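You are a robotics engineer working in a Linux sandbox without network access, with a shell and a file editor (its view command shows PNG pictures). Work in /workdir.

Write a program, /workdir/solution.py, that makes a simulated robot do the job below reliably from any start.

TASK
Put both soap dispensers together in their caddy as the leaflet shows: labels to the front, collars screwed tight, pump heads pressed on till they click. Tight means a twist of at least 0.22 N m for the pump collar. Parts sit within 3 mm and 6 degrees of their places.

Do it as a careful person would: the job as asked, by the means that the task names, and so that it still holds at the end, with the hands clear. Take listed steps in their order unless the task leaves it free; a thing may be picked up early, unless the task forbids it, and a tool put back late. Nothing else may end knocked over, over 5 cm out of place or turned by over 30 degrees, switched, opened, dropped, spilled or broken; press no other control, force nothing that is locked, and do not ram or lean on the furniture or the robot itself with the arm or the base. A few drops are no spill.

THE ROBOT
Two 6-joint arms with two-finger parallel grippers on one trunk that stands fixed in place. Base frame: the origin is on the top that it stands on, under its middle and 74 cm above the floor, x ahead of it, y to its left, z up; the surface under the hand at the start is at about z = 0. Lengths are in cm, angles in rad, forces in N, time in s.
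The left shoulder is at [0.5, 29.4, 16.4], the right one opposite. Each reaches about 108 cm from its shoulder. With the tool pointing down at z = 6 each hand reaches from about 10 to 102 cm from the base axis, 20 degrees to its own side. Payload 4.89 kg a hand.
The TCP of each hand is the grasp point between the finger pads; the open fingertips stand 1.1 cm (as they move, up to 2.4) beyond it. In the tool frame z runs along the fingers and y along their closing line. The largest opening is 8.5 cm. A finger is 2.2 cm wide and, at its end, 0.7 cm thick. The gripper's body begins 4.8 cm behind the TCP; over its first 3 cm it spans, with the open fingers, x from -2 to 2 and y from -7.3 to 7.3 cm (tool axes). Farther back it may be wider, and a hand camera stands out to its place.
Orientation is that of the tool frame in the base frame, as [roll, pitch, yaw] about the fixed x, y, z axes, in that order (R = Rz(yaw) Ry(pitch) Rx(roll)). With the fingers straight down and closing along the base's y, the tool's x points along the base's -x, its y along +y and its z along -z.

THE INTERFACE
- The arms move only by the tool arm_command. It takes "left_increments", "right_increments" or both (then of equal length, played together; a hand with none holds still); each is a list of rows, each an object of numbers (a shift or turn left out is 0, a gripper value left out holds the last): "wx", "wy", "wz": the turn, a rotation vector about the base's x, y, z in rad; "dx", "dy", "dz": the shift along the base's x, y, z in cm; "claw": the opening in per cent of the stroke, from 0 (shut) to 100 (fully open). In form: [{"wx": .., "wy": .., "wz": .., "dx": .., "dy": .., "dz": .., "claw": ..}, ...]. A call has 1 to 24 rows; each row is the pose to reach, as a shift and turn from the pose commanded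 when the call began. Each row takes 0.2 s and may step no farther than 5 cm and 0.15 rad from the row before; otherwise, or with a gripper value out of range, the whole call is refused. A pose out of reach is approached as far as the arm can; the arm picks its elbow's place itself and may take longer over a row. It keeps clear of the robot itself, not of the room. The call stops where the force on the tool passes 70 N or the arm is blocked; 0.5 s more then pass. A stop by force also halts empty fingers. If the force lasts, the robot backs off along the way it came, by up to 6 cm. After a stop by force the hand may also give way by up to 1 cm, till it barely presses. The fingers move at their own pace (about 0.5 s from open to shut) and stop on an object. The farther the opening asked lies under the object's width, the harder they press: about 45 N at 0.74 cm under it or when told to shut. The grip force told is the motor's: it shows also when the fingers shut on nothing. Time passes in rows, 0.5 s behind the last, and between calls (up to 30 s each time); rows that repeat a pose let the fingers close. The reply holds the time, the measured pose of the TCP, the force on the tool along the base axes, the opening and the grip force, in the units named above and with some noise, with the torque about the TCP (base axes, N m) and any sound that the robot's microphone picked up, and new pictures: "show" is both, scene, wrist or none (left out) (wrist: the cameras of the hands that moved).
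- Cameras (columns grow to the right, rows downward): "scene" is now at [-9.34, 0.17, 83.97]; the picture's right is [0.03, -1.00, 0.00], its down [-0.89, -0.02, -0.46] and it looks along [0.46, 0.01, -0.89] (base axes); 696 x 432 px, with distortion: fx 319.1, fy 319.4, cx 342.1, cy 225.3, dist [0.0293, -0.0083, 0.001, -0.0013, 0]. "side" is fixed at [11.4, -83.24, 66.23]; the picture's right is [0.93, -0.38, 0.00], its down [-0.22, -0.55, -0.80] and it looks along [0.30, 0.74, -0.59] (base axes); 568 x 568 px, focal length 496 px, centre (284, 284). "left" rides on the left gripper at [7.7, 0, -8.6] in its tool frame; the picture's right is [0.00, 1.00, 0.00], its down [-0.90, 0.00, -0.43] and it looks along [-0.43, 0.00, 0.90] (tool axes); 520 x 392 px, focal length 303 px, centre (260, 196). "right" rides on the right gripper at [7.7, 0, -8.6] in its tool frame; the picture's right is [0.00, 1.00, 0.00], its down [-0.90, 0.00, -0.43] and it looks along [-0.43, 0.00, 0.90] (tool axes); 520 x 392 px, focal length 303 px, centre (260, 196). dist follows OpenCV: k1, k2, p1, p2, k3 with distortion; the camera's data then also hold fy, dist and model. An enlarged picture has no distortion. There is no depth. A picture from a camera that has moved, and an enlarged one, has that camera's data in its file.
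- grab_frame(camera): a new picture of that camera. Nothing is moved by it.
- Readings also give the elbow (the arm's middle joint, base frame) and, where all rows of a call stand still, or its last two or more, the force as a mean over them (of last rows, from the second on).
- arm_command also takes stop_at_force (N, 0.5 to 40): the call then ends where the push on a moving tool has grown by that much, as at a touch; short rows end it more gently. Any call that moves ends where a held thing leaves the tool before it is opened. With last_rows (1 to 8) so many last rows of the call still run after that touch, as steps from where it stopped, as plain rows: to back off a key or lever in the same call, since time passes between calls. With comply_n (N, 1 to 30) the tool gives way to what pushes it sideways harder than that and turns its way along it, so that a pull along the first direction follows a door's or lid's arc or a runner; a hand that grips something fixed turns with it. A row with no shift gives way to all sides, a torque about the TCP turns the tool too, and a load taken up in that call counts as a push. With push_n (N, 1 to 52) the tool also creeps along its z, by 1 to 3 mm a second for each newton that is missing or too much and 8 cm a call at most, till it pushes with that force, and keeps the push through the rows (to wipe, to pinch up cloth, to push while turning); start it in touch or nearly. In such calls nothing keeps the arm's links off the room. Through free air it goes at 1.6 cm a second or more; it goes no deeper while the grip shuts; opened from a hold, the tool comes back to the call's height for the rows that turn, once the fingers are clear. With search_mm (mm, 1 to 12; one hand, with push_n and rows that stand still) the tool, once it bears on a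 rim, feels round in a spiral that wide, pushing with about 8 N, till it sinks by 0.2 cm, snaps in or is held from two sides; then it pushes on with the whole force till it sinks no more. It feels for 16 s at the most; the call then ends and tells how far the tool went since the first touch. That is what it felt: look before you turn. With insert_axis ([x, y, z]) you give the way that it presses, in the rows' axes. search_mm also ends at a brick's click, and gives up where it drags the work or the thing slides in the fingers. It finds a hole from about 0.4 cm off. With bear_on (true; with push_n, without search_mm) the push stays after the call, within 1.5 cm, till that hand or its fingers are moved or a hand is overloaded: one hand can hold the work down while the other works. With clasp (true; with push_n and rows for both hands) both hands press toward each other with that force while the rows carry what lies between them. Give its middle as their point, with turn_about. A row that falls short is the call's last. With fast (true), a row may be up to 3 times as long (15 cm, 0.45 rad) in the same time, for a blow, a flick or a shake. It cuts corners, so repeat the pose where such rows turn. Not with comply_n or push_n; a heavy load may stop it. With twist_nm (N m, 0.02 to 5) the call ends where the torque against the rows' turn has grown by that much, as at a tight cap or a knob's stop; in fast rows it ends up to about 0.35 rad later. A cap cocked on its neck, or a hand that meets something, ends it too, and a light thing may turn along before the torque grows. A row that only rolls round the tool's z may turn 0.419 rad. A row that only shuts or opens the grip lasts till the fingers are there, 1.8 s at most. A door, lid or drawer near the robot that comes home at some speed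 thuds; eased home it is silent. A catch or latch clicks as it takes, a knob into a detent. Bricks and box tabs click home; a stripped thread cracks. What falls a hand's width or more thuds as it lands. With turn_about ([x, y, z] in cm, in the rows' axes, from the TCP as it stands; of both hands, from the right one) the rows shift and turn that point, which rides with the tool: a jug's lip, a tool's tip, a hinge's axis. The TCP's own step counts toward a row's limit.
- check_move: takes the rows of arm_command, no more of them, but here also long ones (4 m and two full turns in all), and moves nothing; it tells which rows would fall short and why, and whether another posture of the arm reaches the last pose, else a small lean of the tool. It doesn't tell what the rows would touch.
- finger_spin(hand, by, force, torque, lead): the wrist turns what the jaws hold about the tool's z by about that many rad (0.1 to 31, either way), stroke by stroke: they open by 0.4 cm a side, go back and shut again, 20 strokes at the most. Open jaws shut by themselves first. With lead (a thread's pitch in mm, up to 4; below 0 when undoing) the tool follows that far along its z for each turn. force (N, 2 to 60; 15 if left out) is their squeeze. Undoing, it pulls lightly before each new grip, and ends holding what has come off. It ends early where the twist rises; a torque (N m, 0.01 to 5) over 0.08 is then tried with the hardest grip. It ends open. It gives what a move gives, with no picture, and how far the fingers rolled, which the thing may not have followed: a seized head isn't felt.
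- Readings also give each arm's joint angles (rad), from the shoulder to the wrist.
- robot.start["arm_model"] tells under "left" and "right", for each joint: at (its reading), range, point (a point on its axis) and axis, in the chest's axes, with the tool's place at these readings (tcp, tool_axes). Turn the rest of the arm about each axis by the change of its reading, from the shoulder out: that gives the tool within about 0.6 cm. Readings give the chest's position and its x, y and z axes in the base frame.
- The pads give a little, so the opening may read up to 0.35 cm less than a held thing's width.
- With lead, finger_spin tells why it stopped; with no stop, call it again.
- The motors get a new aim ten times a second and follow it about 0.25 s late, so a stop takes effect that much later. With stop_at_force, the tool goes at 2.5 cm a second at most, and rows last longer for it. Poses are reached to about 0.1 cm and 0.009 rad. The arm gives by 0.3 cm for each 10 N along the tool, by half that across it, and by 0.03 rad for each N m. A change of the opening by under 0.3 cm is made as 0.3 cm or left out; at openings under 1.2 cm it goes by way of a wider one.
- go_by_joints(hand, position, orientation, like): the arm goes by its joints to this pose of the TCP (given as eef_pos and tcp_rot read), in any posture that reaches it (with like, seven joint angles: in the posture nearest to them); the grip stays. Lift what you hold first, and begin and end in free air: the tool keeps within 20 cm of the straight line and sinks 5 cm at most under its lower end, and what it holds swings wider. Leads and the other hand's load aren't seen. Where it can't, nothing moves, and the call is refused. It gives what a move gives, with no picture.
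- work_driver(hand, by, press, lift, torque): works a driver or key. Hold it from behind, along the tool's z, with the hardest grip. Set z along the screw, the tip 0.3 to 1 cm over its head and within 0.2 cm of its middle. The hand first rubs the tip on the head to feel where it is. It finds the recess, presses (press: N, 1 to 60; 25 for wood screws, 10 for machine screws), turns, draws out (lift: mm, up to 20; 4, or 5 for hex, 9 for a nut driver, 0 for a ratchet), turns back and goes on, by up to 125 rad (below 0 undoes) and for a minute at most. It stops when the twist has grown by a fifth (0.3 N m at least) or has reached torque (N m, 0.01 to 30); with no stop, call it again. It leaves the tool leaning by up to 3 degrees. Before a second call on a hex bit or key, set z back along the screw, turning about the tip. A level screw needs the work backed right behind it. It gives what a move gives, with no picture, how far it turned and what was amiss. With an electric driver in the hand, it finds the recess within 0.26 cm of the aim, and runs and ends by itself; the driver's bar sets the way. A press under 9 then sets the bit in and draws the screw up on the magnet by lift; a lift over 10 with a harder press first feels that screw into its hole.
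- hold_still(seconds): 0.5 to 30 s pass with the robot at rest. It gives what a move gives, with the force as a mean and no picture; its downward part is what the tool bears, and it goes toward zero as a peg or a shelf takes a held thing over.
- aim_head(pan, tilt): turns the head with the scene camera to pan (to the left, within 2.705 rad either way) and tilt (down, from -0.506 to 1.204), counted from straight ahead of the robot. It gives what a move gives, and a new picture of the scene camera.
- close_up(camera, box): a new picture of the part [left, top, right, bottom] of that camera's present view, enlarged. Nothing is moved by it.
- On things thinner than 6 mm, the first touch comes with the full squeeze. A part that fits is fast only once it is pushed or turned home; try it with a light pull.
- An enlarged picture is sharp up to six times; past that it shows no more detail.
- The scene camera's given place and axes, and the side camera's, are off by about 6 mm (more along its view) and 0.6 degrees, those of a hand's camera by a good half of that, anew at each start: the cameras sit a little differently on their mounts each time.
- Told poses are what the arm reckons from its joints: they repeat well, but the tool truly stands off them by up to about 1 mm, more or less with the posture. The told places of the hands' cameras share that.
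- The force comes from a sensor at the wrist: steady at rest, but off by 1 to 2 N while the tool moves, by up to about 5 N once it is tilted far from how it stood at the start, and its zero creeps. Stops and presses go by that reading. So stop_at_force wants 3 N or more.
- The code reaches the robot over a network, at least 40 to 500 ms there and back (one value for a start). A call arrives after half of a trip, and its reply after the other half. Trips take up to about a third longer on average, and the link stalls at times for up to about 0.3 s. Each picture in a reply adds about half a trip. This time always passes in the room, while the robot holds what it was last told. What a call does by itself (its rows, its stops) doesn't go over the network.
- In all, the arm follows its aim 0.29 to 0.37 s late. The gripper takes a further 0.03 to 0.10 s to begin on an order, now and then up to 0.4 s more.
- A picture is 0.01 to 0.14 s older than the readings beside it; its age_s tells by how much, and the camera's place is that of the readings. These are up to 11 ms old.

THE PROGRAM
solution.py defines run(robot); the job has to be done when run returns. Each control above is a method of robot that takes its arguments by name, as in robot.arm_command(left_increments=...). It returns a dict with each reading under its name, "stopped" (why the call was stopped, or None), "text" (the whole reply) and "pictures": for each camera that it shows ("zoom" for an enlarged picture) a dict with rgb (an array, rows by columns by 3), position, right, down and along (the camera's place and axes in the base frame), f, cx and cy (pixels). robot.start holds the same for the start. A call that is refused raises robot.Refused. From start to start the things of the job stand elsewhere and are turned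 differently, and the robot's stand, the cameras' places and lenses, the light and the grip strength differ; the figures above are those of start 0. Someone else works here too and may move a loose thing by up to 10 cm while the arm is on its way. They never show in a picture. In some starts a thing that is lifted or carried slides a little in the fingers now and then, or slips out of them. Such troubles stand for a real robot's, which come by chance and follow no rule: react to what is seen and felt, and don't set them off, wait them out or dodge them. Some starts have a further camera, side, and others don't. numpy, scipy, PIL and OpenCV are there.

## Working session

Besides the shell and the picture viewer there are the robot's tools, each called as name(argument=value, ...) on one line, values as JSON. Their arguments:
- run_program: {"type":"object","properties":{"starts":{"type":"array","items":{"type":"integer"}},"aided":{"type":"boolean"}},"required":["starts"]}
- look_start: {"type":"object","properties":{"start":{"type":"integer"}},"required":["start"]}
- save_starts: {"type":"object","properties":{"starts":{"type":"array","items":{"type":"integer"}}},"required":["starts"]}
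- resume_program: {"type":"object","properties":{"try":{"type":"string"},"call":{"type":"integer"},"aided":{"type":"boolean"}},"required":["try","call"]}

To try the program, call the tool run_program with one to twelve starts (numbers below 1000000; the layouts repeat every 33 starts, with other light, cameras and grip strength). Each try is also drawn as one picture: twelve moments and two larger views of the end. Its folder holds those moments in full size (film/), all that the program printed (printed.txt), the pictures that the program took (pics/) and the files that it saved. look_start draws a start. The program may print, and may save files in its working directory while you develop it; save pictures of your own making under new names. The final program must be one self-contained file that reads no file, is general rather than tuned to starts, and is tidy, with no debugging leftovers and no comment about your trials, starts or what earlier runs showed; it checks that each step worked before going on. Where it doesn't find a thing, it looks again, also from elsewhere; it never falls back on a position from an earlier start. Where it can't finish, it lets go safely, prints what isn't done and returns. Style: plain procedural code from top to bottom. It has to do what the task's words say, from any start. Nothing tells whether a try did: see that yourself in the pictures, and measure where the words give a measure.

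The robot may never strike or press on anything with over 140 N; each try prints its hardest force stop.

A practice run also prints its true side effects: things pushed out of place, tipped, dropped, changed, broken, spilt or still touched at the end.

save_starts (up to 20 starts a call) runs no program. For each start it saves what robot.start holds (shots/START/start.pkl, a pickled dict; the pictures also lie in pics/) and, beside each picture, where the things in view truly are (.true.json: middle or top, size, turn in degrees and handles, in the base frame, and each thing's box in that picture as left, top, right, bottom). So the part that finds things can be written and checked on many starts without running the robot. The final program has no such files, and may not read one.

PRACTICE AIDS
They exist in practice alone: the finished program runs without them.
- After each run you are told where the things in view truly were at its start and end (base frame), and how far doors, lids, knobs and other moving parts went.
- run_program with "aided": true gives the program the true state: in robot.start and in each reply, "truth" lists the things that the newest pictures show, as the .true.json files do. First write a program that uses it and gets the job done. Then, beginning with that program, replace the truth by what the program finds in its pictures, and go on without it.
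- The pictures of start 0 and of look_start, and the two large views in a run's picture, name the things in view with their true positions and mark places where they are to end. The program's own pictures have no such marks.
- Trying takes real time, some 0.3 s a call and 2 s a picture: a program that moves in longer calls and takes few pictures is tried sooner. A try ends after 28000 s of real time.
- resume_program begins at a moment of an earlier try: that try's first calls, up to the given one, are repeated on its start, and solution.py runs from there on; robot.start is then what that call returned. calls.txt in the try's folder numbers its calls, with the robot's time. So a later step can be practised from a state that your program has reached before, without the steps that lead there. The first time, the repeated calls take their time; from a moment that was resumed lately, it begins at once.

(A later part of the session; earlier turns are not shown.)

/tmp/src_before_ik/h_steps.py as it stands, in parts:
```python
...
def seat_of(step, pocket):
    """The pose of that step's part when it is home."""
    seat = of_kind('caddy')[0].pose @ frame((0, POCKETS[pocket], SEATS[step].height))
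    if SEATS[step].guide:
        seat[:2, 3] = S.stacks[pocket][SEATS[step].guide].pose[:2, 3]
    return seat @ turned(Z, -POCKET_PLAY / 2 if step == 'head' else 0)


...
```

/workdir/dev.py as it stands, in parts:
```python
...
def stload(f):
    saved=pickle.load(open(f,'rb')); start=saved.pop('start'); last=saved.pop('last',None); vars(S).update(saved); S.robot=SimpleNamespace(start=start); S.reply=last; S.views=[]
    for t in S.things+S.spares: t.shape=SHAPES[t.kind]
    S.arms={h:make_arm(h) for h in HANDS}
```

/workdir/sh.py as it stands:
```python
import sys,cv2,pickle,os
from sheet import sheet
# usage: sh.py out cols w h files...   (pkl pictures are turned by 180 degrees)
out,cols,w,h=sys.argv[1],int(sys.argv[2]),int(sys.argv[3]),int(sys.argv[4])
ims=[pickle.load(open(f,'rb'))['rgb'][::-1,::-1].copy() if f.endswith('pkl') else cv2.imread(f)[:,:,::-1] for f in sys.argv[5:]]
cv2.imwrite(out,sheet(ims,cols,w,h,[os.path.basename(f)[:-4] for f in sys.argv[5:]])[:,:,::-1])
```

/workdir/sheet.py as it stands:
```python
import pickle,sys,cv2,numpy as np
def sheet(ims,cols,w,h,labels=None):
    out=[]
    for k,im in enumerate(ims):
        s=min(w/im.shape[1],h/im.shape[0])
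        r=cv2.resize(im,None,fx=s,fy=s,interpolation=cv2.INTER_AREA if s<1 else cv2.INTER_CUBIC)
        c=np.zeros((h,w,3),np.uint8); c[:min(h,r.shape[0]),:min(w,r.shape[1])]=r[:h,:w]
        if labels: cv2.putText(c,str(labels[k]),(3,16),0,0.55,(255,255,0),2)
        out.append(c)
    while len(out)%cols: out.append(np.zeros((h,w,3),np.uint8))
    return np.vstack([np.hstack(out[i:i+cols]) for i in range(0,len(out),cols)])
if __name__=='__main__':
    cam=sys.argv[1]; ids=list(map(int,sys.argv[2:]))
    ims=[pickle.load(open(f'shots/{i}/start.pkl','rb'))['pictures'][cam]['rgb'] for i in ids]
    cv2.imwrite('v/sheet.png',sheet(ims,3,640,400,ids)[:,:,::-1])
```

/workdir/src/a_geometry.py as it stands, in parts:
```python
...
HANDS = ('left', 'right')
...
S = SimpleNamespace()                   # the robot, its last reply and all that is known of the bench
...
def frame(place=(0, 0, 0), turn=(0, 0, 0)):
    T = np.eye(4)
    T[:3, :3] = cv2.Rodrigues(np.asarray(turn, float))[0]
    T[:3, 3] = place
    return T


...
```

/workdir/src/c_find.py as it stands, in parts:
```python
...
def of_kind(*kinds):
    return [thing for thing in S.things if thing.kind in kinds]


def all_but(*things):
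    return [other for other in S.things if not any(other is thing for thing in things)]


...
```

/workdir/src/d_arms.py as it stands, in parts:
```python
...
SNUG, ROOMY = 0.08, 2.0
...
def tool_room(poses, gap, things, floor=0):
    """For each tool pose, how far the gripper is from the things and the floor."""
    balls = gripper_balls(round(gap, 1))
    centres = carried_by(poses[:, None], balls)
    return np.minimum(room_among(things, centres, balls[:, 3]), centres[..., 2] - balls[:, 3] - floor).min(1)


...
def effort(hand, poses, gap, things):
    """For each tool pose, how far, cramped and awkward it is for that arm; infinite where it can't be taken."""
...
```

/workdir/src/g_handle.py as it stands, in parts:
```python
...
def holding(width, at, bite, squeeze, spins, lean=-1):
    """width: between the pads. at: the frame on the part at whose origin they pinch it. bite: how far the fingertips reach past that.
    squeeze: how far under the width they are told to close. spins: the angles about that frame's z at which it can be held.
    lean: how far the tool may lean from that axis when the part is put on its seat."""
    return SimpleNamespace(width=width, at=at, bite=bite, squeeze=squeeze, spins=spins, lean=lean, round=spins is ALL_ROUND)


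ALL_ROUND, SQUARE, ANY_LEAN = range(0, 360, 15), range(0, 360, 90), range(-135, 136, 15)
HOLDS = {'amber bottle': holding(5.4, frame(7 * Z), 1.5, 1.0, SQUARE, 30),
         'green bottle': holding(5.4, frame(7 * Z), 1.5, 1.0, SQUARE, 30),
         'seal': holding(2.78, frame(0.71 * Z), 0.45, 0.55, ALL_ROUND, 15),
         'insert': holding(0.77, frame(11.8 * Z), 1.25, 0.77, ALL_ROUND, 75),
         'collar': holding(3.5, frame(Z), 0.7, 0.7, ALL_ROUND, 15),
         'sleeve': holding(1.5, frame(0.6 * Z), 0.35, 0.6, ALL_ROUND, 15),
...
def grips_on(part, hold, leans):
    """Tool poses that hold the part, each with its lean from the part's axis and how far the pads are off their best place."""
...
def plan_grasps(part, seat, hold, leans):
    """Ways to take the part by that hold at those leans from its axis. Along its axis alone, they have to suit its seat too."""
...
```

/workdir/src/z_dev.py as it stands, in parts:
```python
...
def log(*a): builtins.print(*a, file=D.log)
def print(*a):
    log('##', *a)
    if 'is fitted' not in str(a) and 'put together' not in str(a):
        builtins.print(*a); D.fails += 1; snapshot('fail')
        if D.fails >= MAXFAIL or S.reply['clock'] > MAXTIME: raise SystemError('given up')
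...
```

```bash
cd /workdir; ls runs/030_start342/d | tail -8; ls runs/030_start356/d | tail -12; grep "corr\|mount" runs/030_start342/log.txt; python sh.py v/a.png 3 520 392 runs/030_start342/d/021[68]* runs/030_start342/d/022[37]* runs/030_start356/d/0166* runs/030_start356/d/0178*
```

```text
0195_grip_inser.jpg
0197_seat_insert.jpg
0204_home_insert.jpg
0207_rec_colla.jpg
0216_grip_colla.jpg
0218_seat_collar.jpg
0223_grip_colla.jpg
0227_grip_colla.jpg
0160_survey0.jpg
0160_survey1.jpg
0160_survey2.jpg
0160_survey3.jpg
0160_survey4.jpg
0160_survey5.jpg
0166_rec_green.jpg
0169_rec_green.jpg
0175_rec_green.jpg
0178_rec_green.jpg
0184_rec_green.jpg
0187_rec_green.jpg
    mount left [0.6  0.53 0.55 0.56 0.59]
    mount right [0.59 0.56 0.58 0.56 0.6 ]
    cpu 33 corr {'left': array([-0.25, -0.21,  0.42,  0.03,  0.15,  0.05]), 'right': array([-0.04,  0.16, -0.63, -0.04, -0.32,  0.33])}
```

View /workdir/v/a.png

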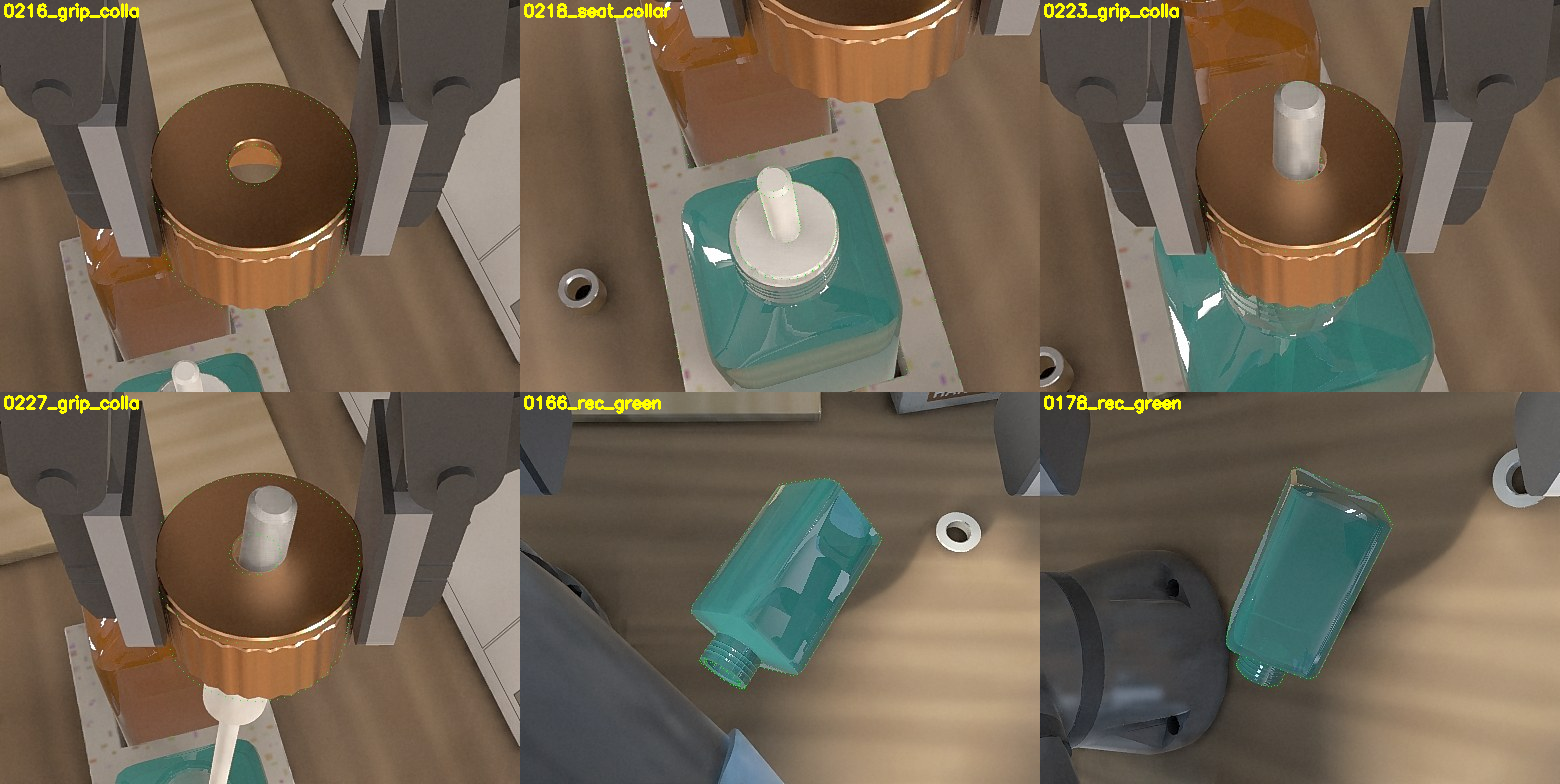

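```bash
cd /workdir; cat > t_yoff.py <<'EOF'
import sys,glob,re,numpy as np
for d in sorted(sum([glob.glob(p) for p in sys.argv[1:]],[])):
    L=open(d+'/log.txt').read().split('\n'); out={'L':[],'R':[]}; hand=None; miss=[]
    for i,l in enumerate(L):
        m=re.match(r'\d+ ([LR]) close_up look<check_grip<put_on',l)
        if m:
            g=re.match(r'\s+grip \[([^\]]*)\] axis \[([^\]]*)\] (\w+)(?: bottle)? ([\d.]+)',L[i+1])
            if g and 'travel' in L[i-1]:
                p=np.array(g[1].split(),float); out[m[1]].append(f'{g[3][:2]}{p[1]:+.2f}')
        m=re.match(r'\d+ \d+s ([LR]) glide<rise<put_on',l)
        if m: 
            out[m[1]].append('MISS')
    print(d[-12:],' | '.join(h+': '+' '.join(v) for h,v in out.items()))
EOF
python t_yoff.py 'runs/030_*' 'runs/028_*' 'runs/026_*'
```

```text
026_start234 L: gr-0.04 MISS gr-0.04 se-0.06 in-0.01 in-0.07 sl-0.05 sl-0.05 MISS sl-0.06 he-0.04 he-0.04 | R: am-0.08 se-0.06 co-0.06 co-0.06
026_start238 L: am-0.09 MISS am-0.10 gr-0.09 MISS gr-0.13 se-0.09 in+0.02 in-0.09 | R: se-0.02 co-0.02 co-0.04 sl-0.03 sl-0.04 he-0.02 he-0.05
026_start240 L: gr-0.04 MISS gr-0.06 se-0.01 se-0.03 in-0.05 in-0.01 in-0.03 in-0.03 | R: am+0.01 in+0.01 MISS in+0.03 MISS in+0.01 MISS in+0.02 MISS in+0.02 MISS in+0.02 MISS
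026_start243 L: am+0.06 gr+0.04 se+0.04 sl+0.05 sl+0.04 he+0.04 he+0.03 | R: se+0.01 in+0.01 in-0.01 co+0.02 co+0.02 MISS co+0.02
026_start246 L: gr+0.02 am-0.02 MISS am+0.00 se+0.01 se+0.00 in+0.01 in+0.04 co+0.00 sl+0.01 he+0.01 he+0.01 | R: co+0.02 sl+0.02
026_start249 L: am-0.06 MISS am-0.06 gr-0.02 se-0.03 se-0.03 co-0.03 sl-0.04 | R: in+0.07 MISS in+0.07 in-0.01 co+0.04 sl+0.04 he+0.04 he+0.05
026_start250 L: am+0.05 se+0.02 se+0.03 | R: gr+0.07 in+0.00 in-0.03 co+0.00 co+0.02 sl-0.00 sl-0.00 he+0.01 he-0.00
026_start251 L: gr+0.03 se+0.07 se+0.08 in+0.10 in+0.13 co+0.06 | R: am+0.07 co+0.03 sl+0.02 sl+0.02 he+0.02 he+0.04
026_start252 L: am-0.05 se-0.10 | R: gr-0.02 se+0.04 in-0.01 in-0.06 co+0.04 MISS co+0.05 co+0.04 sl+0.04 sl+0.03 he+0.04 he+0.04
026_start254 L: gr-0.07 se-0.04 in-0.05 in-0.06 co-0.04 MISS co-0.04 sl-0.04 sl-0.03 he+0.01 he-0.03 | R: am-0.02 se-0.06 co-0.06
026_start256 L: am-0.08 MISS am-0.11 se-0.09 se-0.08 MISS se-0.09 | R: gr-0.01 in-0.09 in-0.10 MISS in-0.09 MISS in-0.08 MISS in-0.08 MISS in-0.08 MISS in-0.08 MISS
026_start258 L: am+0.02 MISS am+0.01 se-0.00 se-0.01 in-0.09 in-0.02 sl-0.01 sl-0.01 MISS sl-0.01 he-0.02 he-0.04 | R: gr+0.00 co-0.02 co-0.01
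028_start297 L: gr+0.04 se+0.09 se+0.08 co+0.08 sl+0.09 | R: am+0.08 MISS am+0.08 in+0.04 in+0.04 co+0.02 co+0.03 sl+0.04 he+0.03 he+0.04
028_start302 L: am+0.05 MISS am+0.06 am+0.04 sl+0.00 he+0.01 he+0.02 | R: gr-0.05 se-0.10 se-0.09 in-0.05 in-0.10 co-0.08 co-0.09 sl-0.09 MISS sl-0.09
028_start306 L: gr-0.14 MISS gr-0.14 se-0.12 in-0.09 co-0.10 | R: am+0.01 se-0.05 in-0.01 co-0.05 sl-0.04 sl-0.04 he-0.06 he-0.05
028_start308 L: am-0.03 gr-0.03 MISS gr-0.04 se+0.01 in+0.03 in-0.02 sl+0.01 sl+0.01 he+0.00 he+0.02 | R: se+0.03 co+0.02 co+0.01
028_start311 L: gr-0.09 MISS gr-0.10 am-0.09 se-0.10 se-0.10 co-0.09 | R: in-0.01 in-0.01 co+0.00 MISS co+0.00 sl+0.01 sl-0.00 he+0.00 he-0.00
028_start314 L: am-0.11 MISS am-0.18 gr-0.12 se-0.15 | R: se-0.08 in-0.05 in-0.02 co-0.07 co-0.07 sl-0.08 sl-0.09 he-0.07 he-0.08
028_start321 L: am-0.02 gr-0.03 se-0.04 se-0.04 co-0.03 MISS co-0.03 | R: in+0.01 in+0.01 co-0.01 sl+0.01 sl+0.01 he-0.00 he+0.02
028_start322 L: am-0.06 MISS am-0.12 se-0.10 se-0.10 in-0.10 in-0.12 co-0.10 | R: gr+0.03 co+0.00 sl-0.00 sl+0.01 he+0.00 he+0.01
028_start323 L: gr-0.11 se-0.12 se-0.13 in-0.08 in-0.13 | R: am+0.02 co-0.02 co-0.02 sl-0.02 sl-0.03 he-0.02 he-0.02
028_start326 L: gr-0.04 am-0.07 se-0.08 | R: 
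028_start327 L: gr+0.10 se+0.04 se+0.09 in+0.04 in+0.05 co+0.05 co+0.03 sl+0.05 | R: am+0.03 sl+0.08 he+0.09 he+0.07
028_start328 L: gr+0.10 MISS gr+0.15 gr+0.10 MISS gr+0.10 am+0.09 se+0.08 MISS se+0.10 MISS se+0.11 se+0.12 in+0.16 | R: in-0.01 co+0.02 co+0.02 MISS co+0.02 sl+0.03 sl+0.02 he+0.01 he+0.01
030_start330 L: gr+0.05 se+0.00 MISS se+0.00 se+0.01 in-0.02 co+0.00 MISS co+0.00 sl+0.01 he-0.00 | R: am+0.04 in+0.03 co+0.06 MISS co+0.06 sl+0.07 MISS sl+0.07 he+0.09
030_start331 L: am-0.02 gr-0.03 MISS gr-0.03 se-0.05 se-0.02 in-0.08 in-0.06 co-0.06 MISS co-0.07 | R: co+0.01 MISS co+0.01 sl-0.01 sl+0.00 he+0.01 he-0.00
030_start335 L: am+0.05 se+0.12 sl+0.13 | R: gr-0.02 MISS gr-0.01 se+0.01 in+0.04 in+0.03 co+0.01 co+0.01 sl+0.01 he-0.01 he+0.02
030_start338 L: se-0.06 in-0.09 in-0.10 co-0.06 | R: am+0.09 MISS am+0.09 gr+0.07 MISS gr+0.10 se+0.08 co+0.10 sl+0.09 sl+0.08 he+0.09 he+0.08
030_start339 L: gr-0.02 am-0.02 se-0.01 MISS se-0.01 se-0.01 in-0.05 co-0.02 MISS co-0.02 | R: in+0.02 co-0.02 sl-0.02 sl-0.01 he-0.00 he-0.01
030_start342 L: gr-0.03 am-0.14 se-0.08 | R: se+0.10 in+0.10 in+0.07 co+0.10 MISS co+0.10
030_start346 L: gr-0.10 sl-0.09 sl-0.11 he-0.10 he-0.11 | R: am+0.03 se+0.06 se+0.05 in+0.03 in-0.02 co+0.04 co+0.06 MISS co+0.06
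030_start347 L: gr-0.05 se-0.08 se-0.08 in-0.08 in-0.08 co-0.08 | R: am-0.00 co+0.04 sl+0.05 sl+0.05 MISS sl+0.05 he+0.05 he+0.04
030_start354 L: am+0.13 gr+0.09 se+0.11 se+0.11 in+0.12 co+0.09 sl+0.11 MISS sl+0.11 sl+0.10 | R: in+0.01 co-0.00 he+0.00 he-0.00
030_start356 L:  | R: am+0.01
030_start358 L: gr-0.01 MISS gr-0.02 se-0.06 se-0.06 MISS se-0.06 MISS se-0.06 co-0.06 MISS co-0.06 sl-0.06 MISS sl-0.07 sl-0.06 | R: am-0.02 in+0.02 in+0.04 co-0.00 MISS co+0.00 he+0.01 he+0.00
030_start362 L: am-0.08 MISS am-0.09 gr-0.04 se-0.08 se-0.09 in-0.10 in-0.05 co-0.08 | R: co+0.03 sl+0.02 sl+0.02 he+0.02 he+0.02
```

```bash
cd /workdir; cat > t_miss.py <<'EOF'
import sys,glob,re,numpy as np
kind=sys.argv[1]
for d in sorted(sum([glob.glob(p) for p in sys.argv[2:]],[])):
    T=open(d+'/log.txt').read().split('=====')
    for blk in T:
        if f"install [('{kind}'" in blk.split('\n')[0] and 'glide<rise<put_on' in blk:
            out=[]
            for l in blk.split('\n'):
                m=re.match(r'(\d+) \d+s ([LR]) (feel<put_on|put_on|glide<rise<put_on|glide<put_on)\S* n\d+ (\{.*?\})? ?p\[([^\]]*)\].*?F\[([^\]]*)\](.*)',l)
                if m:
                    p=np.array(m[5].split(),float)
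                    if m[3]=='feel<put_on' and 'STOP' not in m[7] and 'n20' in l: continue
                    if m[3]=='glide<put_on': last=p; continue
                    if m[3]=='glide<rise<put_on': out.append('UP'); continue
                    out.append(('search' if m[3]=='put_on' else 'feel')+f' d({p[0]-last[0]:+.2f},{p[1]-last[1]:+.2f}) z{p[2]:.2f} F{np.array(m[6].split(),float).round(0)}'+(' '+m[7][:110] if m[3]=='put_on' else ''))
            print(d[-12:],'; '.join(out))
EOF
python t_miss.py collar 'runs/030_*' 'runs/028_*' 'runs/026_*' 'runs/025_*'; echo;  python t_miss.py sleeve 'runs/030_*' 'runs/028_*' 'runs/026_*' 'runs/025_*'; echo; python t_miss.py seal 'runs/030_*' 'runs/028_*' 'runs/026_*' 'runs/025_*'
```

```text
025_start200 feel d(-0.05,+0.15) z16.40 F[ 0. -0.  1.]; UP; feel d(+0.06,+0.12) z16.36 F[0. 0. 0.]; search d(+0.12,+0.01) z14.26 F[1. 3. 7.]   the right tool went since the first touch: [0.02, -0.1, -0.28]
025_start202 feel d(+0.10,-0.02) z14.73 F[-0.  0.  1.]; UP; feel d(-0.06,-0.04) z14.51 F[-2. -0.  1.]
025_start203 feel d(+0.07,+0.00) z14.77 F[-0.  0.  0.]; UP; feel d(-0.03,-0.02) z14.73 F[0. 0. 0.]; search d(-0.03,-0.24) z14.25 F[4. 2. 7.]   the right tool went since the first touch: [-0.04, -0.21, -0.3]
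025_start220 feel d(-0.06,+0.22) z16.47 F[ 0. -0.  1.]; UP; feel d(+0.09,-0.05) z14.58 F[-0.  0.  0.]
025_start226 feel d(+0.21,-0.02) z16.43 F[ 0. -0.  1.]; UP; feel d(+0.01,+0.01) z14.31 F[0. 0. 1.]
025_start228 feel d(+0.04,+0.05) z15.01 F[-1.  0.  0.]; UP; feel d(+0.01,+0.05) z16.60 F[-1.  0.  1.]; search d(+0.06,+0.04) z14.52 F[-1. -0.  2.]  STOP stopped in row 2 (right hand): it sank and bears again, or is held from two sides the right tool went si
026_start243 feel d(+0.03,-0.06) z14.80 F[-0.  1.  0.]; UP; feel d(-0.10,+0.04) z14.63 F[-0.  0.  1.]; search d(-0.03,-0.04) z14.27 F[-2.  2.  7.]   the right tool went since the first touch: [0.1, -0.09, -0.32]
026_start252 feel d(+0.12,+0.10) z16.36 F[-0. -0.  1.]; UP; feel d(-0.02,-0.05) z14.81 F[ 0. -1.  2.]; search d(-0.10,+0.05) z14.26 F[ 0. -4.  9.]   the right tool went since the first touch: [-0.06, 0.09, -0.43]
026_start254 feel d(+0.05,+0.04) z14.76 F[ 0. -0.  0.]; UP; feel d(+0.00,-0.03) z14.51 F[-0. -0. -1.]
028_start311 feel d(+0.03,+0.09) z16.44 F[ 0. -0.  1.]; UP; feel d(-0.01,-0.07) z14.60 F[ 0. -0.  0.]; search d(-0.10,+0.06) z14.30 F[ 3. -5. 10.]   the right tool went since the first touch: [-0.1, 0.13, -0.28]
028_start321 feel d(+0.07,-0.08) z16.30 F[ 0.  0. -1.]; UP; feel d(+0.09,-0.14) z16.42 F[-0. -1. -0.]; search d(+0.05,-0.12) z14.29 F[ 0. -0.  1.]  STOP stopped in row 2 (left hand): it sank and bears again, or is held from two sides the left tool went sinc
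028_start328 feel d(+0.02,-0.02) z14.76 F[-0.  0.  1.]; UP; feel d(-0.06,-0.03) z14.57 F[-0.  0.  1.]; search d(-0.21,-0.11) z14.17 F[ 4. -0.  9.]   the right tool went since the first touch: [-0.12, -0.09, -0.34]
030_start330 feel d(+0.04,+0.07) z14.84 F[-1.  1.  0.]; UP; feel d(+0.06,+0.02) z14.66 F[-0.  0.  0.]; search d(-0.08,-0.01) z14.32 F[-2.  3.  6.]   the left tool went since the first touch: [-0.12, -0.03, -0.31]
030_start330 feel d(+0.10,+0.01) z16.46 F[-1. -0.  1.]; UP; feel d(-0.05,-0.09) z14.35 F[-2. -0.  1.]
030_start331 feel d(+0.05,-0.09) z16.44 F[ 0. -0.  1.]; UP; feel d(-0.05,-0.16) z14.89 F[-0.  0.  2.]; search d(-0.14,-0.16) z14.33 F[-0. -1.  8.]   the left tool went since the first touch: [-0.1, -0.01, -0.53]
030_start331 feel d(+0.03,+0.11) z14.90 F[ 1. -1.  1.]; UP; feel d(-0.06,+0.01) z14.54 F[ 0. -1. -2.]
030_start339 feel d(+0.03,+0.06) z16.44 F[0. 0. 1.]; UP; feel d(-0.05,+0.07) z14.84 F[-0.  0.  2.]; search d(-0.17,+0.10) z14.30 F[-1. -2.  8.]   the left tool went since the first touch: [-0.11, 0.06, -0.33]
030_start342 feel d(+0.03,+0.05) z14.84 F[ 0. -1.  1.]; UP
030_start346 feel d(+0.05,+0.09) z16.35 F[ 0. -0.  1.]; UP; feel d(+0.05,+0.08) z16.40 F[-1. -0.  2.]; search d(+0.03,-0.07) z14.19 F[0. 3. 7.]   the right tool went since the first touch: [-0.06, -0.19, -0.55]
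030_start358 feel d(-0.13,+0.05) z16.31 F[-0. -0. -0.]; UP; feel d(+0.05,-0.02) z14.59 F[-0.  0. -0.]; search d(+0.19,-0.10) z14.28 F[-2.  3.  7.]   the right tool went since the first touch: [0.16, -0.06, -0.26]
030_start358 feel d(-0.06,-0.03) z16.49 F[0. 1. 1.]; UP; feel d(-0.01,+0.02) z16.43 F[0. 1. 2.]; search d(+0.05,+0.00) z14.70 F[ 1.  1. -0.]  STOP stopped in row 2 (left hand): it sank and bears again, or is held from two sides the left tool went sinc

025_start220 feel d(+0.11,+0.12) z18.24 F[-1.  0. -1.]; UP; feel d(-0.02,+0.00) z15.46 F[-1. -0.  1.]
026_start234 feel d(-0.03,+0.01) z18.24 F[-0. -0. -1.]; UP; feel d(-0.04,-0.05) z15.53 F[-0. -0. -0.]
026_start258 feel d(+0.11,+0.01) z18.20 F[-1.  1.  1.]; UP; feel d(+0.11,+0.13) z18.20 F[-1.  2.  1.]; search d(+0.12,+0.15) z15.42 F[-1.  2.  2.]  STOP stopped in row 2 (left hand): it sank and bears again, or is held from two sides the left tool went sinc
028_start302 feel d(+0.09,+0.09) z18.21 F[ 0. -1. -2.]; UP; feel d(+0.02,-0.01) z15.46 F[ 1. -1. -0.]
030_start330 feel d(+0.06,+0.12) z18.17 F[-1. -0. -0.]; UP; feel d(+0.01,-0.02) z15.48 F[-1. -0.  1.]
030_start347 feel d(+0.03,-0.01) z18.20 F[ 1.  1. -0.]; UP; feel d(+0.06,+0.07) z15.46 F[ 1. -1.  4.]
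030_start354 feel d(-0.03,-0.13) z18.39 F[ 0.  0. -0.]; UP; feel d(+0.01,+0.02) z18.28 F[ 1. -0.  0.]; search d(+0.11,+0.02) z15.39 F[ 0. -0.  0.]  STOP stopped in row 2 (left hand): it sank and bears again, or is held from two sides the left tool went sinc
030_start358 feel d(+0.03,-0.13) z18.29 F[1. 0. 0.]; UP; feel d(+0.10,-0.19) z18.35 F[1. 1. 0.]; search d(-0.04,-0.12) z15.50 F[1. 2. 1.]  STOP stopped in row 2 (left hand): it sank and bears again, or is held from two sides the left tool went sinc

026_start256 feel d(-0.01,-0.01) z14.60 F[0. 0. 0.]; UP; feel d(+0.09,+0.01) z14.36 F[-0.  0.  0.]
028_start328 feel d(+0.00,-0.01) z14.77 F[-1.  0.  0.]; UP; feel d(+0.07,+0.08) z14.78 F[0. 0. 1.]; search d(-0.19,-0.02) z14.39 F[-1.  2.  7.]   the left tool went since the first touch: [-0.27, -0.08, -0.39]; UP; feel d(-0.07,-0.01) z14.39 F[ 0. -0.  1.]
030_start330 feel d(+0.01,+0.03) z14.58 F[ 0. -1. -2.]; UP; feel d(+0.03,-0.06) z14.43 F[-0.  1.  0.]
030_start339 feel d(+0.13,-0.06) z14.61 F[-0.  0.  0.]; UP; feel d(-0.02,+0.00) z14.59 F[-0.  0.  1.]; search d(+0.05,-0.02) z14.29 F[-2.  2.  8.]   the left tool went since the first touch: [0.06, 0.01, -0.24]
030_start358 feel d(-0.01,-0.16) z14.74 F[1. 1. 1.]; UP; feel d(+0.03,+0.01) z14.60 F[ 1.  0. -0.]; UP; feel d(+0.03,+0.06) z14.25 F[1. 2. 0.]
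```

```bash
cd /workdir; ls runs/030_start356/fail; cat > /tmp/t.py <<'EOF'
import sys; sys.path.insert(0,'/workdir')
from dev import *
import time
stload('runs/030_start356/fail/0178.pkl')
b=of_kind('green bottle')[0]; print(b.pose, [a.points[0] for a in S.arms.values()])
seat=seat_of('bottle','green bottle')
for name,h in dict(std=HOLDS['green bottle'],shallow=holding(5.4, frame(7 * Z), 0.2, 1.0, SQUARE),shallow2=holding(5.4, frame(7 * Z), -0.5, 1.0, SQUARE),diag=holding(6.9,frame(7*Z),0.8,2.5,range(45,360,90)),neck=holding(2.8,frame(10.8*Z),0.8,0.8,ALL_ROUND)).items():
    g=grips_on(b,h,ANY_LEAN); tools=np.array([x[0] for x in g]); 
    r=tool_room(tools,h.width+1.0,S.things)
    P=plan_grasps(b,seat,h,ANY_LEAN)
    print(name,len(g),(r>SNUG).sum(),[np.isfinite(effort(hand,tools[r>SNUG],h.width+1,all_but(b))).sum() for hand in HANDS] if (r>SNUG).any() else 0,len(P),sorted((round(p.cost,1),p.hand,tuple(p.tool[:3,3].round(1)),tuple(p.tool[:3,2].round(1))) for p in P)[:3])
EOF
OPENBLAS_NUM_THREADS=1 python /tmp/t.py
```

```text
0138.pkl
0169.pkl
0178.pkl
0187.pkl
[[-0.359 -0.371 -0.856 15.608]
 [-0.602 -0.609  0.516 22.756]
 [-0.713  0.701 -0.005  3.428]
 [ 0.     0.     0.     1.   ]] [array([ 6.  , 41.99, 16.4 ]), array([  6.  , -42.01,  16.4 ])]
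std 70 0 0 0 []
shallow 70 48 [np.int64(36), np.int64(20)] 94 [(np.float64(17.7), 'left', (np.float64(8.3), np.float64(25.9), np.float64(4.5)), (np.float64(0.7), np.float64(0.3), np.float64(-0.6))), (np.float64(18.2), 'left', (np.float64(8.3), np.float64(25.9), np.float64(4.5)), (np.float64(0.7), np.float64(0.3), np.float64(-0.6))), (np.float64(18.2), 'left', (np.float64(8.6), np.float64(25.5), np.float64(4.6)), (np.float64(0.6), np.float64(0.5), np.float64(-0.7)))]
shallow2 70 51 [np.int64(39), np.int64(21)] 94 [(np.float64(17.8), 'left', (np.float64(7.7), np.float64(25.7), np.float64(4.9)), (np.float64(0.7), np.float64(0.3), np.float64(-0.6))), (np.float64(18.2), 'left', (np.float64(7.7), np.float64(25.7), np.float64(4.9)), (np.float64(0.7), np.float64(0.3), np.float64(-0.6))), (np.float64(18.2), 'left', (np.float64(8.2), np.float64(25.2), np.float64(5.1)), (np.float64(0.6), np.float64(0.5), np.float64(-0.7)))]
diag 36 27 [np.int64(4), np.int64(25)] 54 [(np.float64(18.8), 'right', (np.float64(9.6), np.float64(26.4), np.float64(4.2)), (np.float64(0.0), np.float64(0.0), np.float64(-1.0))), (np.float64(18.9), 'right', (np.float64(11.5), np.float64(25.2), np.float64(4.2)), (np.float64(0.2), np.float64(-0.1), np.float64(-1.0))), (np.float64(19.8), 'right', (np.float64(9.6), np.float64(26.4), np.float64(4.2)), (np.float64(0.0), np.float64(0.0), np.float64(-1.0)))]
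neck 316 33 [np.int64(15), np.int64(13)] 38 [(np.float64(18.1), 'left', (np.float64(5.2), np.float64(27.9), np.float64(4.3)), (np.float64(0.7), np.float64(0.3), np.float64(-0.6))), (np.float64(18.3), 'right', (np.float64(5.8), np.float64(28.2), np.float64(4.9)), (np.float64(0.4), np.float64(0.1), np.float64(-0.9))), (np.float64(18.5), 'left', (np.float64(5.2), np.float64(27.9), np.float64(4.3)), (np.float64(0.7), np.float64(0.3), np.float64(-0.6)))]
```

```bash
cd /workdir; python t_miss.py bottle 'runs/030_*' 'runs/028_*' 'runs/026_*' | cut -c1-330; grep -B12 -A8 "missed the sleeve" runs/030_start347/log.txt | cut -c1-220
```

```text
026_start234 feel d(-0.01,-0.10) z10.93 F[1. 1. 0.]; UP; feel d(+0.01,-0.03) z11.02 F[-0. -0. -1.]; search d(-0.11,+0.04) z8.36 F[-0.  0.  1.]  STOP stopped in row 2 (left hand): it sank and bears again, or is held from two sides the left tool went sinc
026_start238 feel d(+0.02,+0.01) z10.99 F[0. 1. 1.]; UP; feel d(+0.05,+0.08) z8.86 F[0. 0. 0.]
026_start238 feel d(+0.05,-0.01) z11.05 F[-0.  1.  0.]; UP; feel d(+0.05,-0.08) z11.12 F[ 0.  1. -1.]; search d(+0.15,+0.17) z8.34 F[-1.  1.  1.]  STOP stopped in row 2 (left hand): it sank and bears again, or is held from two sides the left tool went sinc
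026_start240 feel d(-0.02,-0.01) z10.99 F[ 1. -1. -2.]; UP; feel d(-0.06,+0.03) z10.94 F[-1. -1.  0.]; search d(-0.38,+0.00) z8.36 F[ 0. -0.  0.]  STOP stopped in row 2 (left hand): it sank and bears again, or is held from two sides the left tool went sinc
026_start246 feel d(-0.02,-0.09) z10.95 F[-0. -0. -2.]; UP; feel d(-0.04,-0.03) z8.61 F[-0.  0. -2.]; search d(-0.35,+0.29) z8.42 F[-7. -6.  6.]   the left tool went since the first touch: [-0.32, 0.33, 0.01]
026_start249 feel d(+0.00,+0.00) z11.11 F[ 1.  0. -0.]; UP; feel d(+0.00,+0.06) z11.13 F[ 0. -0. -1.]; search d(-0.18,+0.00) z8.45 F[-0.  0.  0.]  STOP stopped in row 2 (left hand): it sank and bears again, or is held from two sides the left tool went sinc
026_start256 feel d(-0.06,-0.01) z11.04 F[ 1. -1. -1.]; UP; feel d(+0.08,+0.04) z8.35 F[1. 0. 1.]
026_start258 feel d(-0.05,-0.09) z11.01 F[ 0.  1. -0.]; UP; feel d(-0.01,-0.06) z11.01 F[ 0.  2. -0.]; search d(+0.03,+0.08) z8.34 F[-0.  1.  2.]  STOP stopped in row 2 (left hand): it sank and bears again, or is held from two sides the left tool went sinc
028_start297 feel d(-0.05,-0.01) z11.53 F[ 0.  0. -1.]; UP; feel d(-0.07,+0.05) z9.03 F[-0. -0.  2.]
028_start302 feel d(+0.14,-0.02) z11.03 F[ 0.  0. -2.]; UP; feel d(-0.08,-0.02) z10.93 F[-0. -0. -2.]; search d(-0.84,+0.49) z8.36 F[ 4. -6.  5.]   the left tool went since the first touch: [-0.76, 0.5, 0.0]; feel d(-0.09,-0.04) z8.43 F[0. 0. 0.]; feel d(-0.10,-0.03) z8.43 F[ 1.  0. -0.]
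028_start306 feel d(-0.05,+0.00) z10.99 F[ 0.  0. -1.]; UP; feel d(+0.04,-0.02) z10.99 F[ 0. -0. -1.]; search d(-0.14,+0.15) z8.33 F[-7. -5.  7.]   the left tool went since the first touch: [-0.18, 0.17, 0.0]
028_start308 feel d(-0.12,-0.04) z13.92 F[-0. -0.  0.]; UP; feel d(+0.01,+0.01) z13.86 F[-0. -2. -2.]; search d(+0.10,+0.11) z11.19 F[-6. -3.  7.]   the left tool went since the first touch: [0.11, 0.12, -0.08]
028_start311 feel d(-0.02,+0.03) z10.99 F[ 0. -1. -2.]; UP; feel d(-0.03,+0.08) z8.33 F[-0. -0.  0.]
028_start314 feel d(-0.01,+0.00) z11.87 F[-1.  1.  0.]; UP; feel d(+0.07,+0.04) z11.80 F[ 0.  0. -1.]; search d(+0.13,+0.10) z9.10 F[-0.  0.  1.]  STOP stopped in row 2 (left hand): it sank and bears again, or is held from two sides the left tool went sinc
028_start322 feel d(-0.03,+0.16) z11.05 F[-0.  0. -1.]; UP; feel d(+0.08,+0.14) z8.86 F[-0.  4. -1.]; search d(+0.10,+0.49) z8.42 F[-0.  0.  1.]  STOP stopped in row 2 (left hand): it sank and bears again, or is held from two sides the left tool went sinc
028_start328 feel d(-0.10,-0.06) z11.11 F[-0.  0. -1.]; UP; feel d(+0.14,+0.00) z8.42 F[ 3. -1. -0.]; feel d(+0.13,-0.01) z10.93 F[-0. -1. -1.]; UP; feel d(+0.03,+0.00) z8.35 F[ 3. -1.  0.]
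030_start331 feel d(+0.05,+0.08) z11.00 F[ 0.  0. -1.]; UP; feel d(+0.14,-0.04) z11.09 F[-0.  1. -1.]; search d(+0.04,-0.06) z8.39 F[0. 1. 1.]  STOP stopped in row 2 (left hand): it sank and bears again, or is held from two sides the left tool went sinc
030_start335 feel d(-0.02,-0.04) z10.84 F[-0.  0. -2.]; UP; feel d(-0.02,+0.00) z8.37 F[0. 0. 0.]
030_start338 feel d(-0.05,-0.05) z11.07 F[-0. -1. -2.]; UP; feel d(-0.01,-0.09) z8.41 F[ 1. -4.  1.]
030_start338 feel d(+0.03,-0.01) z10.99 F[-0. -1. -2.]; UP; feel d(+0.01,+0.05) z10.99 F[ 1. -2. -1.]; search d(-0.07,-0.01) z8.35 F[-0. -2. -0.]  STOP stopped in row 2 (right hand): it sank and bears again, or is held from two sides the right tool went si
030_start358 feel d(-0.03,+0.02) z10.96 F[ 1.  1. -0.]; UP; feel d(-0.06,+0.05) z8.36 F[0. 1. 3.]
030_start362 feel d(+0.07,+0.05) z10.95 F[0. 1. 0.]; UP; feel d(+0.06,+0.07) z8.35 F[ 1. -0.  1.]
264 R close_up look<is_home<install
    home True [0.14 0.13 0.  ] collar 0.57 at[35.    3.19 10.8 ] tilt0.0 yaw-170 err[-0.   -0.01  0.  ] truetilt0 dyaw-125
## 544 s: the collar is fitted (green bottle)
===== install [('sleeve', 'amber bottle')] call 264 cpu 51 real 1201
266 547s R travel<hover_over<grasp<fetch n12  p[ 58.18 -18.49   8.68] tilt0 yaw-60 gap2.92 g0 F[ 0.1  0.5 -0.1]  
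    plan 2 right cost0.5 gap2.9 directTrue nearFalse p[ 58.18 -18.44   2.7 ] z[-0. -0. -1.] y[ 0.86  0.5  -0.  ]
267 R close_up look<grasp<fetch<install
    recognise sleeve 0.41 at[ 58.24 -18.47   0.  ] tilt0.0 yaw9 err[0.04 0.03 0.  ] truetilt0 dyaw7
269 549s R travel<hover_over<grasp<fetch n2  p[ 58.27 -18.39   8.68] tilt0 yaw-66 gap2.92 g0 F[ 0.3  1.1 -0.2]  
    plan 2 right cost-0.4 gap2.9 directTrue nearTrue p[ 58.24 -18.47   2.7 ] z[-0.  0. -1.] y[0.91 0.41 0.  ]
270 552s R feel<grasp<fetch<install n14 {'stop_at_force': 8} p[ 58.27 -18.47   2.73] tilt0 yaw-66 gap2.92 g0 F[0.3 0.8 0.4]  
271 554s R set_gap<take_hold<grasp<fetch n1  p[ 58.26 -18.46   2.73] tilt0 yaw-66 gap0.84 g0 F[ 0.6  0.8 -0.2]  
## 554 s: the fingers missed the sleeve
272 555s R back_off n3  p[ 58.22 -18.46   8.74] tilt0 yaw-66 gap0.84 g0 F[-0.1  0.4 -0.8]  
274 558s R travel<hover_over<grasp<fetch n12  p[42.7  -5.05  9.68] tilt0 yaw-90 gap2.92 g0 F[0.5 0.8 0.2]  
    plan 2 right cost2.2 gap2.9 directTrue nearFalse p[42.72 -4.98  3.7 ] z[ 0.  0. -1.] y[ 1. -0.  0.]
275 R close_up look<grasp<fetch<install
    recognise sleeve 0.41 at[42.74 -5.51  1.  ] tilt0.0 yaw-8 err[ 0.04 -0.01  0.  ] truetilt0 dyaw27
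277 560s R travel<hover_over<grasp<fetch n2  p[42.74 -4.95  9.69] tilt0 yaw-83 gap2.92 g0 F[0.4 0.9 0.2]  
    plan 2 right cost2.4 gap2.9 directTrue nearTrue p[42.68 -4.96  3.7 ] z[-0.  0. -1.] y[ 0.99  0.12 -0.  ]
278 564s R feel<grasp<fetch<install n14 {'stop_at_force': 8} p[42.65 -4.9   3.73] tilt0 yaw-83 gap2.92 g0 F[ 0.3  0.3 -0.2]  
```

```bash
cd /workdir; cat > t_rel.py <<'EOF'
import sys,glob,re,numpy as np
rows={}
for d in sorted(sum([glob.glob(p) for p in sys.argv[1:]],[])):
    L=open(d+'/log.txt').read().split('\n')
    for i,l in enumerate(L[:-6]):
        if re.match(r'\d+ ([LR]) close_up look<check_grip<put_on',l) and 'travel' in L[i-1]:
            yaw=np.radians(float(re.search(r'yaw(-?\d+)',L[i-1])[1])); ty=np.array([-np.sin(yaw),np.cos(yaw)]); tx=-np.array([np.cos(yaw),np.sin(yaw)])
            g=re.match(r'\s+grip \[([^\]]*)\] axis \[([^\]]*)\] (\w+).*err\[([^\]]*)\]',L[i+1])
            s=[x for x in L[i+2:i+7] if x.startswith('    seat True')]
            if not g or not s: continue
            errs=re.findall(r'err\[([^\]]*)\]',s[0])
            if not errs: continue
            eh=np.array(g[4].split(),float)[:2]; ec=np.array(errs[0].split(),float)[:2]; eg=np.array(errs[-1].split(),float)[:2]
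            rows.setdefault(g[3] if g[3] not in('amber','green') else 'bottle',[]).append((float(g[1].split()[1]),eh@ty,ec@ty,eg@ty,eh@tx,ec@tx,eg@tx))
for k,v in rows.items():
    v=np.array(v); v=v[np.abs(v[:,1:]).max(1)<0.5]
    if len(v)<5: continue
    e=v[:,0]; out=f'{k:7s} n{len(v)} e rms {np.sqrt((e**2).mean()):.3f}'
    for name,y in (('held',v[:,1]),('caddy-held',v[:,2]-v[:,1]),('guide-held',v[:,3]-v[:,1])):
        a,b=np.polyfit(e,y,1); out+=f' | {name}: slope {a:+.2f} mean {y.mean():+.3f} sd {y.std():.3f}->{(y-a*e).std():.3f}'
    y=v[:,6]-v[:,4]; out+=f' | x guide-held mean {y.mean():+.3f} sd {y.std():.3f}'
    print(out)
EOF
python t_rel.py 'runs/030_*' 'runs/028_*' 'runs/026_*' 'runs/025_*'
```

```text
bottle  n129 e rms 0.069 | held: slope +0.83 mean -0.015 sd 0.073->0.047 | caddy-held: slope -0.94 mean +0.008 sd 0.107->0.087 | guide-held: slope -0.94 mean +0.008 sd 0.107->0.087 | x guide-held mean +0.042 sd 0.121
seal    n100 e rms 0.070 | held: slope +1.02 mean -0.021 sd 0.078->0.037 | caddy-held: slope -0.09 mean -0.001 sd 0.069->0.068 | guide-held: slope -0.01 mean -0.000 sd 0.058->0.058 | x guide-held mean -0.018 sd 0.081
insert  n96 e rms 0.065 | held: slope +0.81 mean -0.018 sd 0.067->0.044 | caddy-held: slope -0.13 mean -0.003 sd 0.079->0.079 | guide-held: slope -0.19 mean +0.011 sd 0.073->0.072 | x guide-held mean +0.015 sd 0.120
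collar  n107 e rms 0.047 | held: slope +1.10 mean -0.007 sd 0.064->0.038 | caddy-held: slope -0.76 mean +0.009 sd 0.076->0.067 | guide-held: slope -0.60 mean +0.018 sd 0.066->0.060 | x guide-held mean -0.009 sd 0.058
sleeve  n93 e rms 0.051 | held: slope +1.08 mean -0.001 sd 0.068->0.040 | caddy-held: slope -0.62 mean -0.013 sd 0.080->0.074 | guide-held: slope -0.52 mean -0.004 sd 0.073->0.068 | x guide-held mean -0.024 sd 0.072
head    n84 e rms 0.042 | held: slope +0.96 mean +0.010 sd 0.057->0.039 | caddy-held: slope -0.16 mean -0.025 sd 0.062->0.061 | guide-held: slope -0.05 mean -0.002 sd 0.059->0.059 | x guide-held mean +0.022 sd 0.062
```

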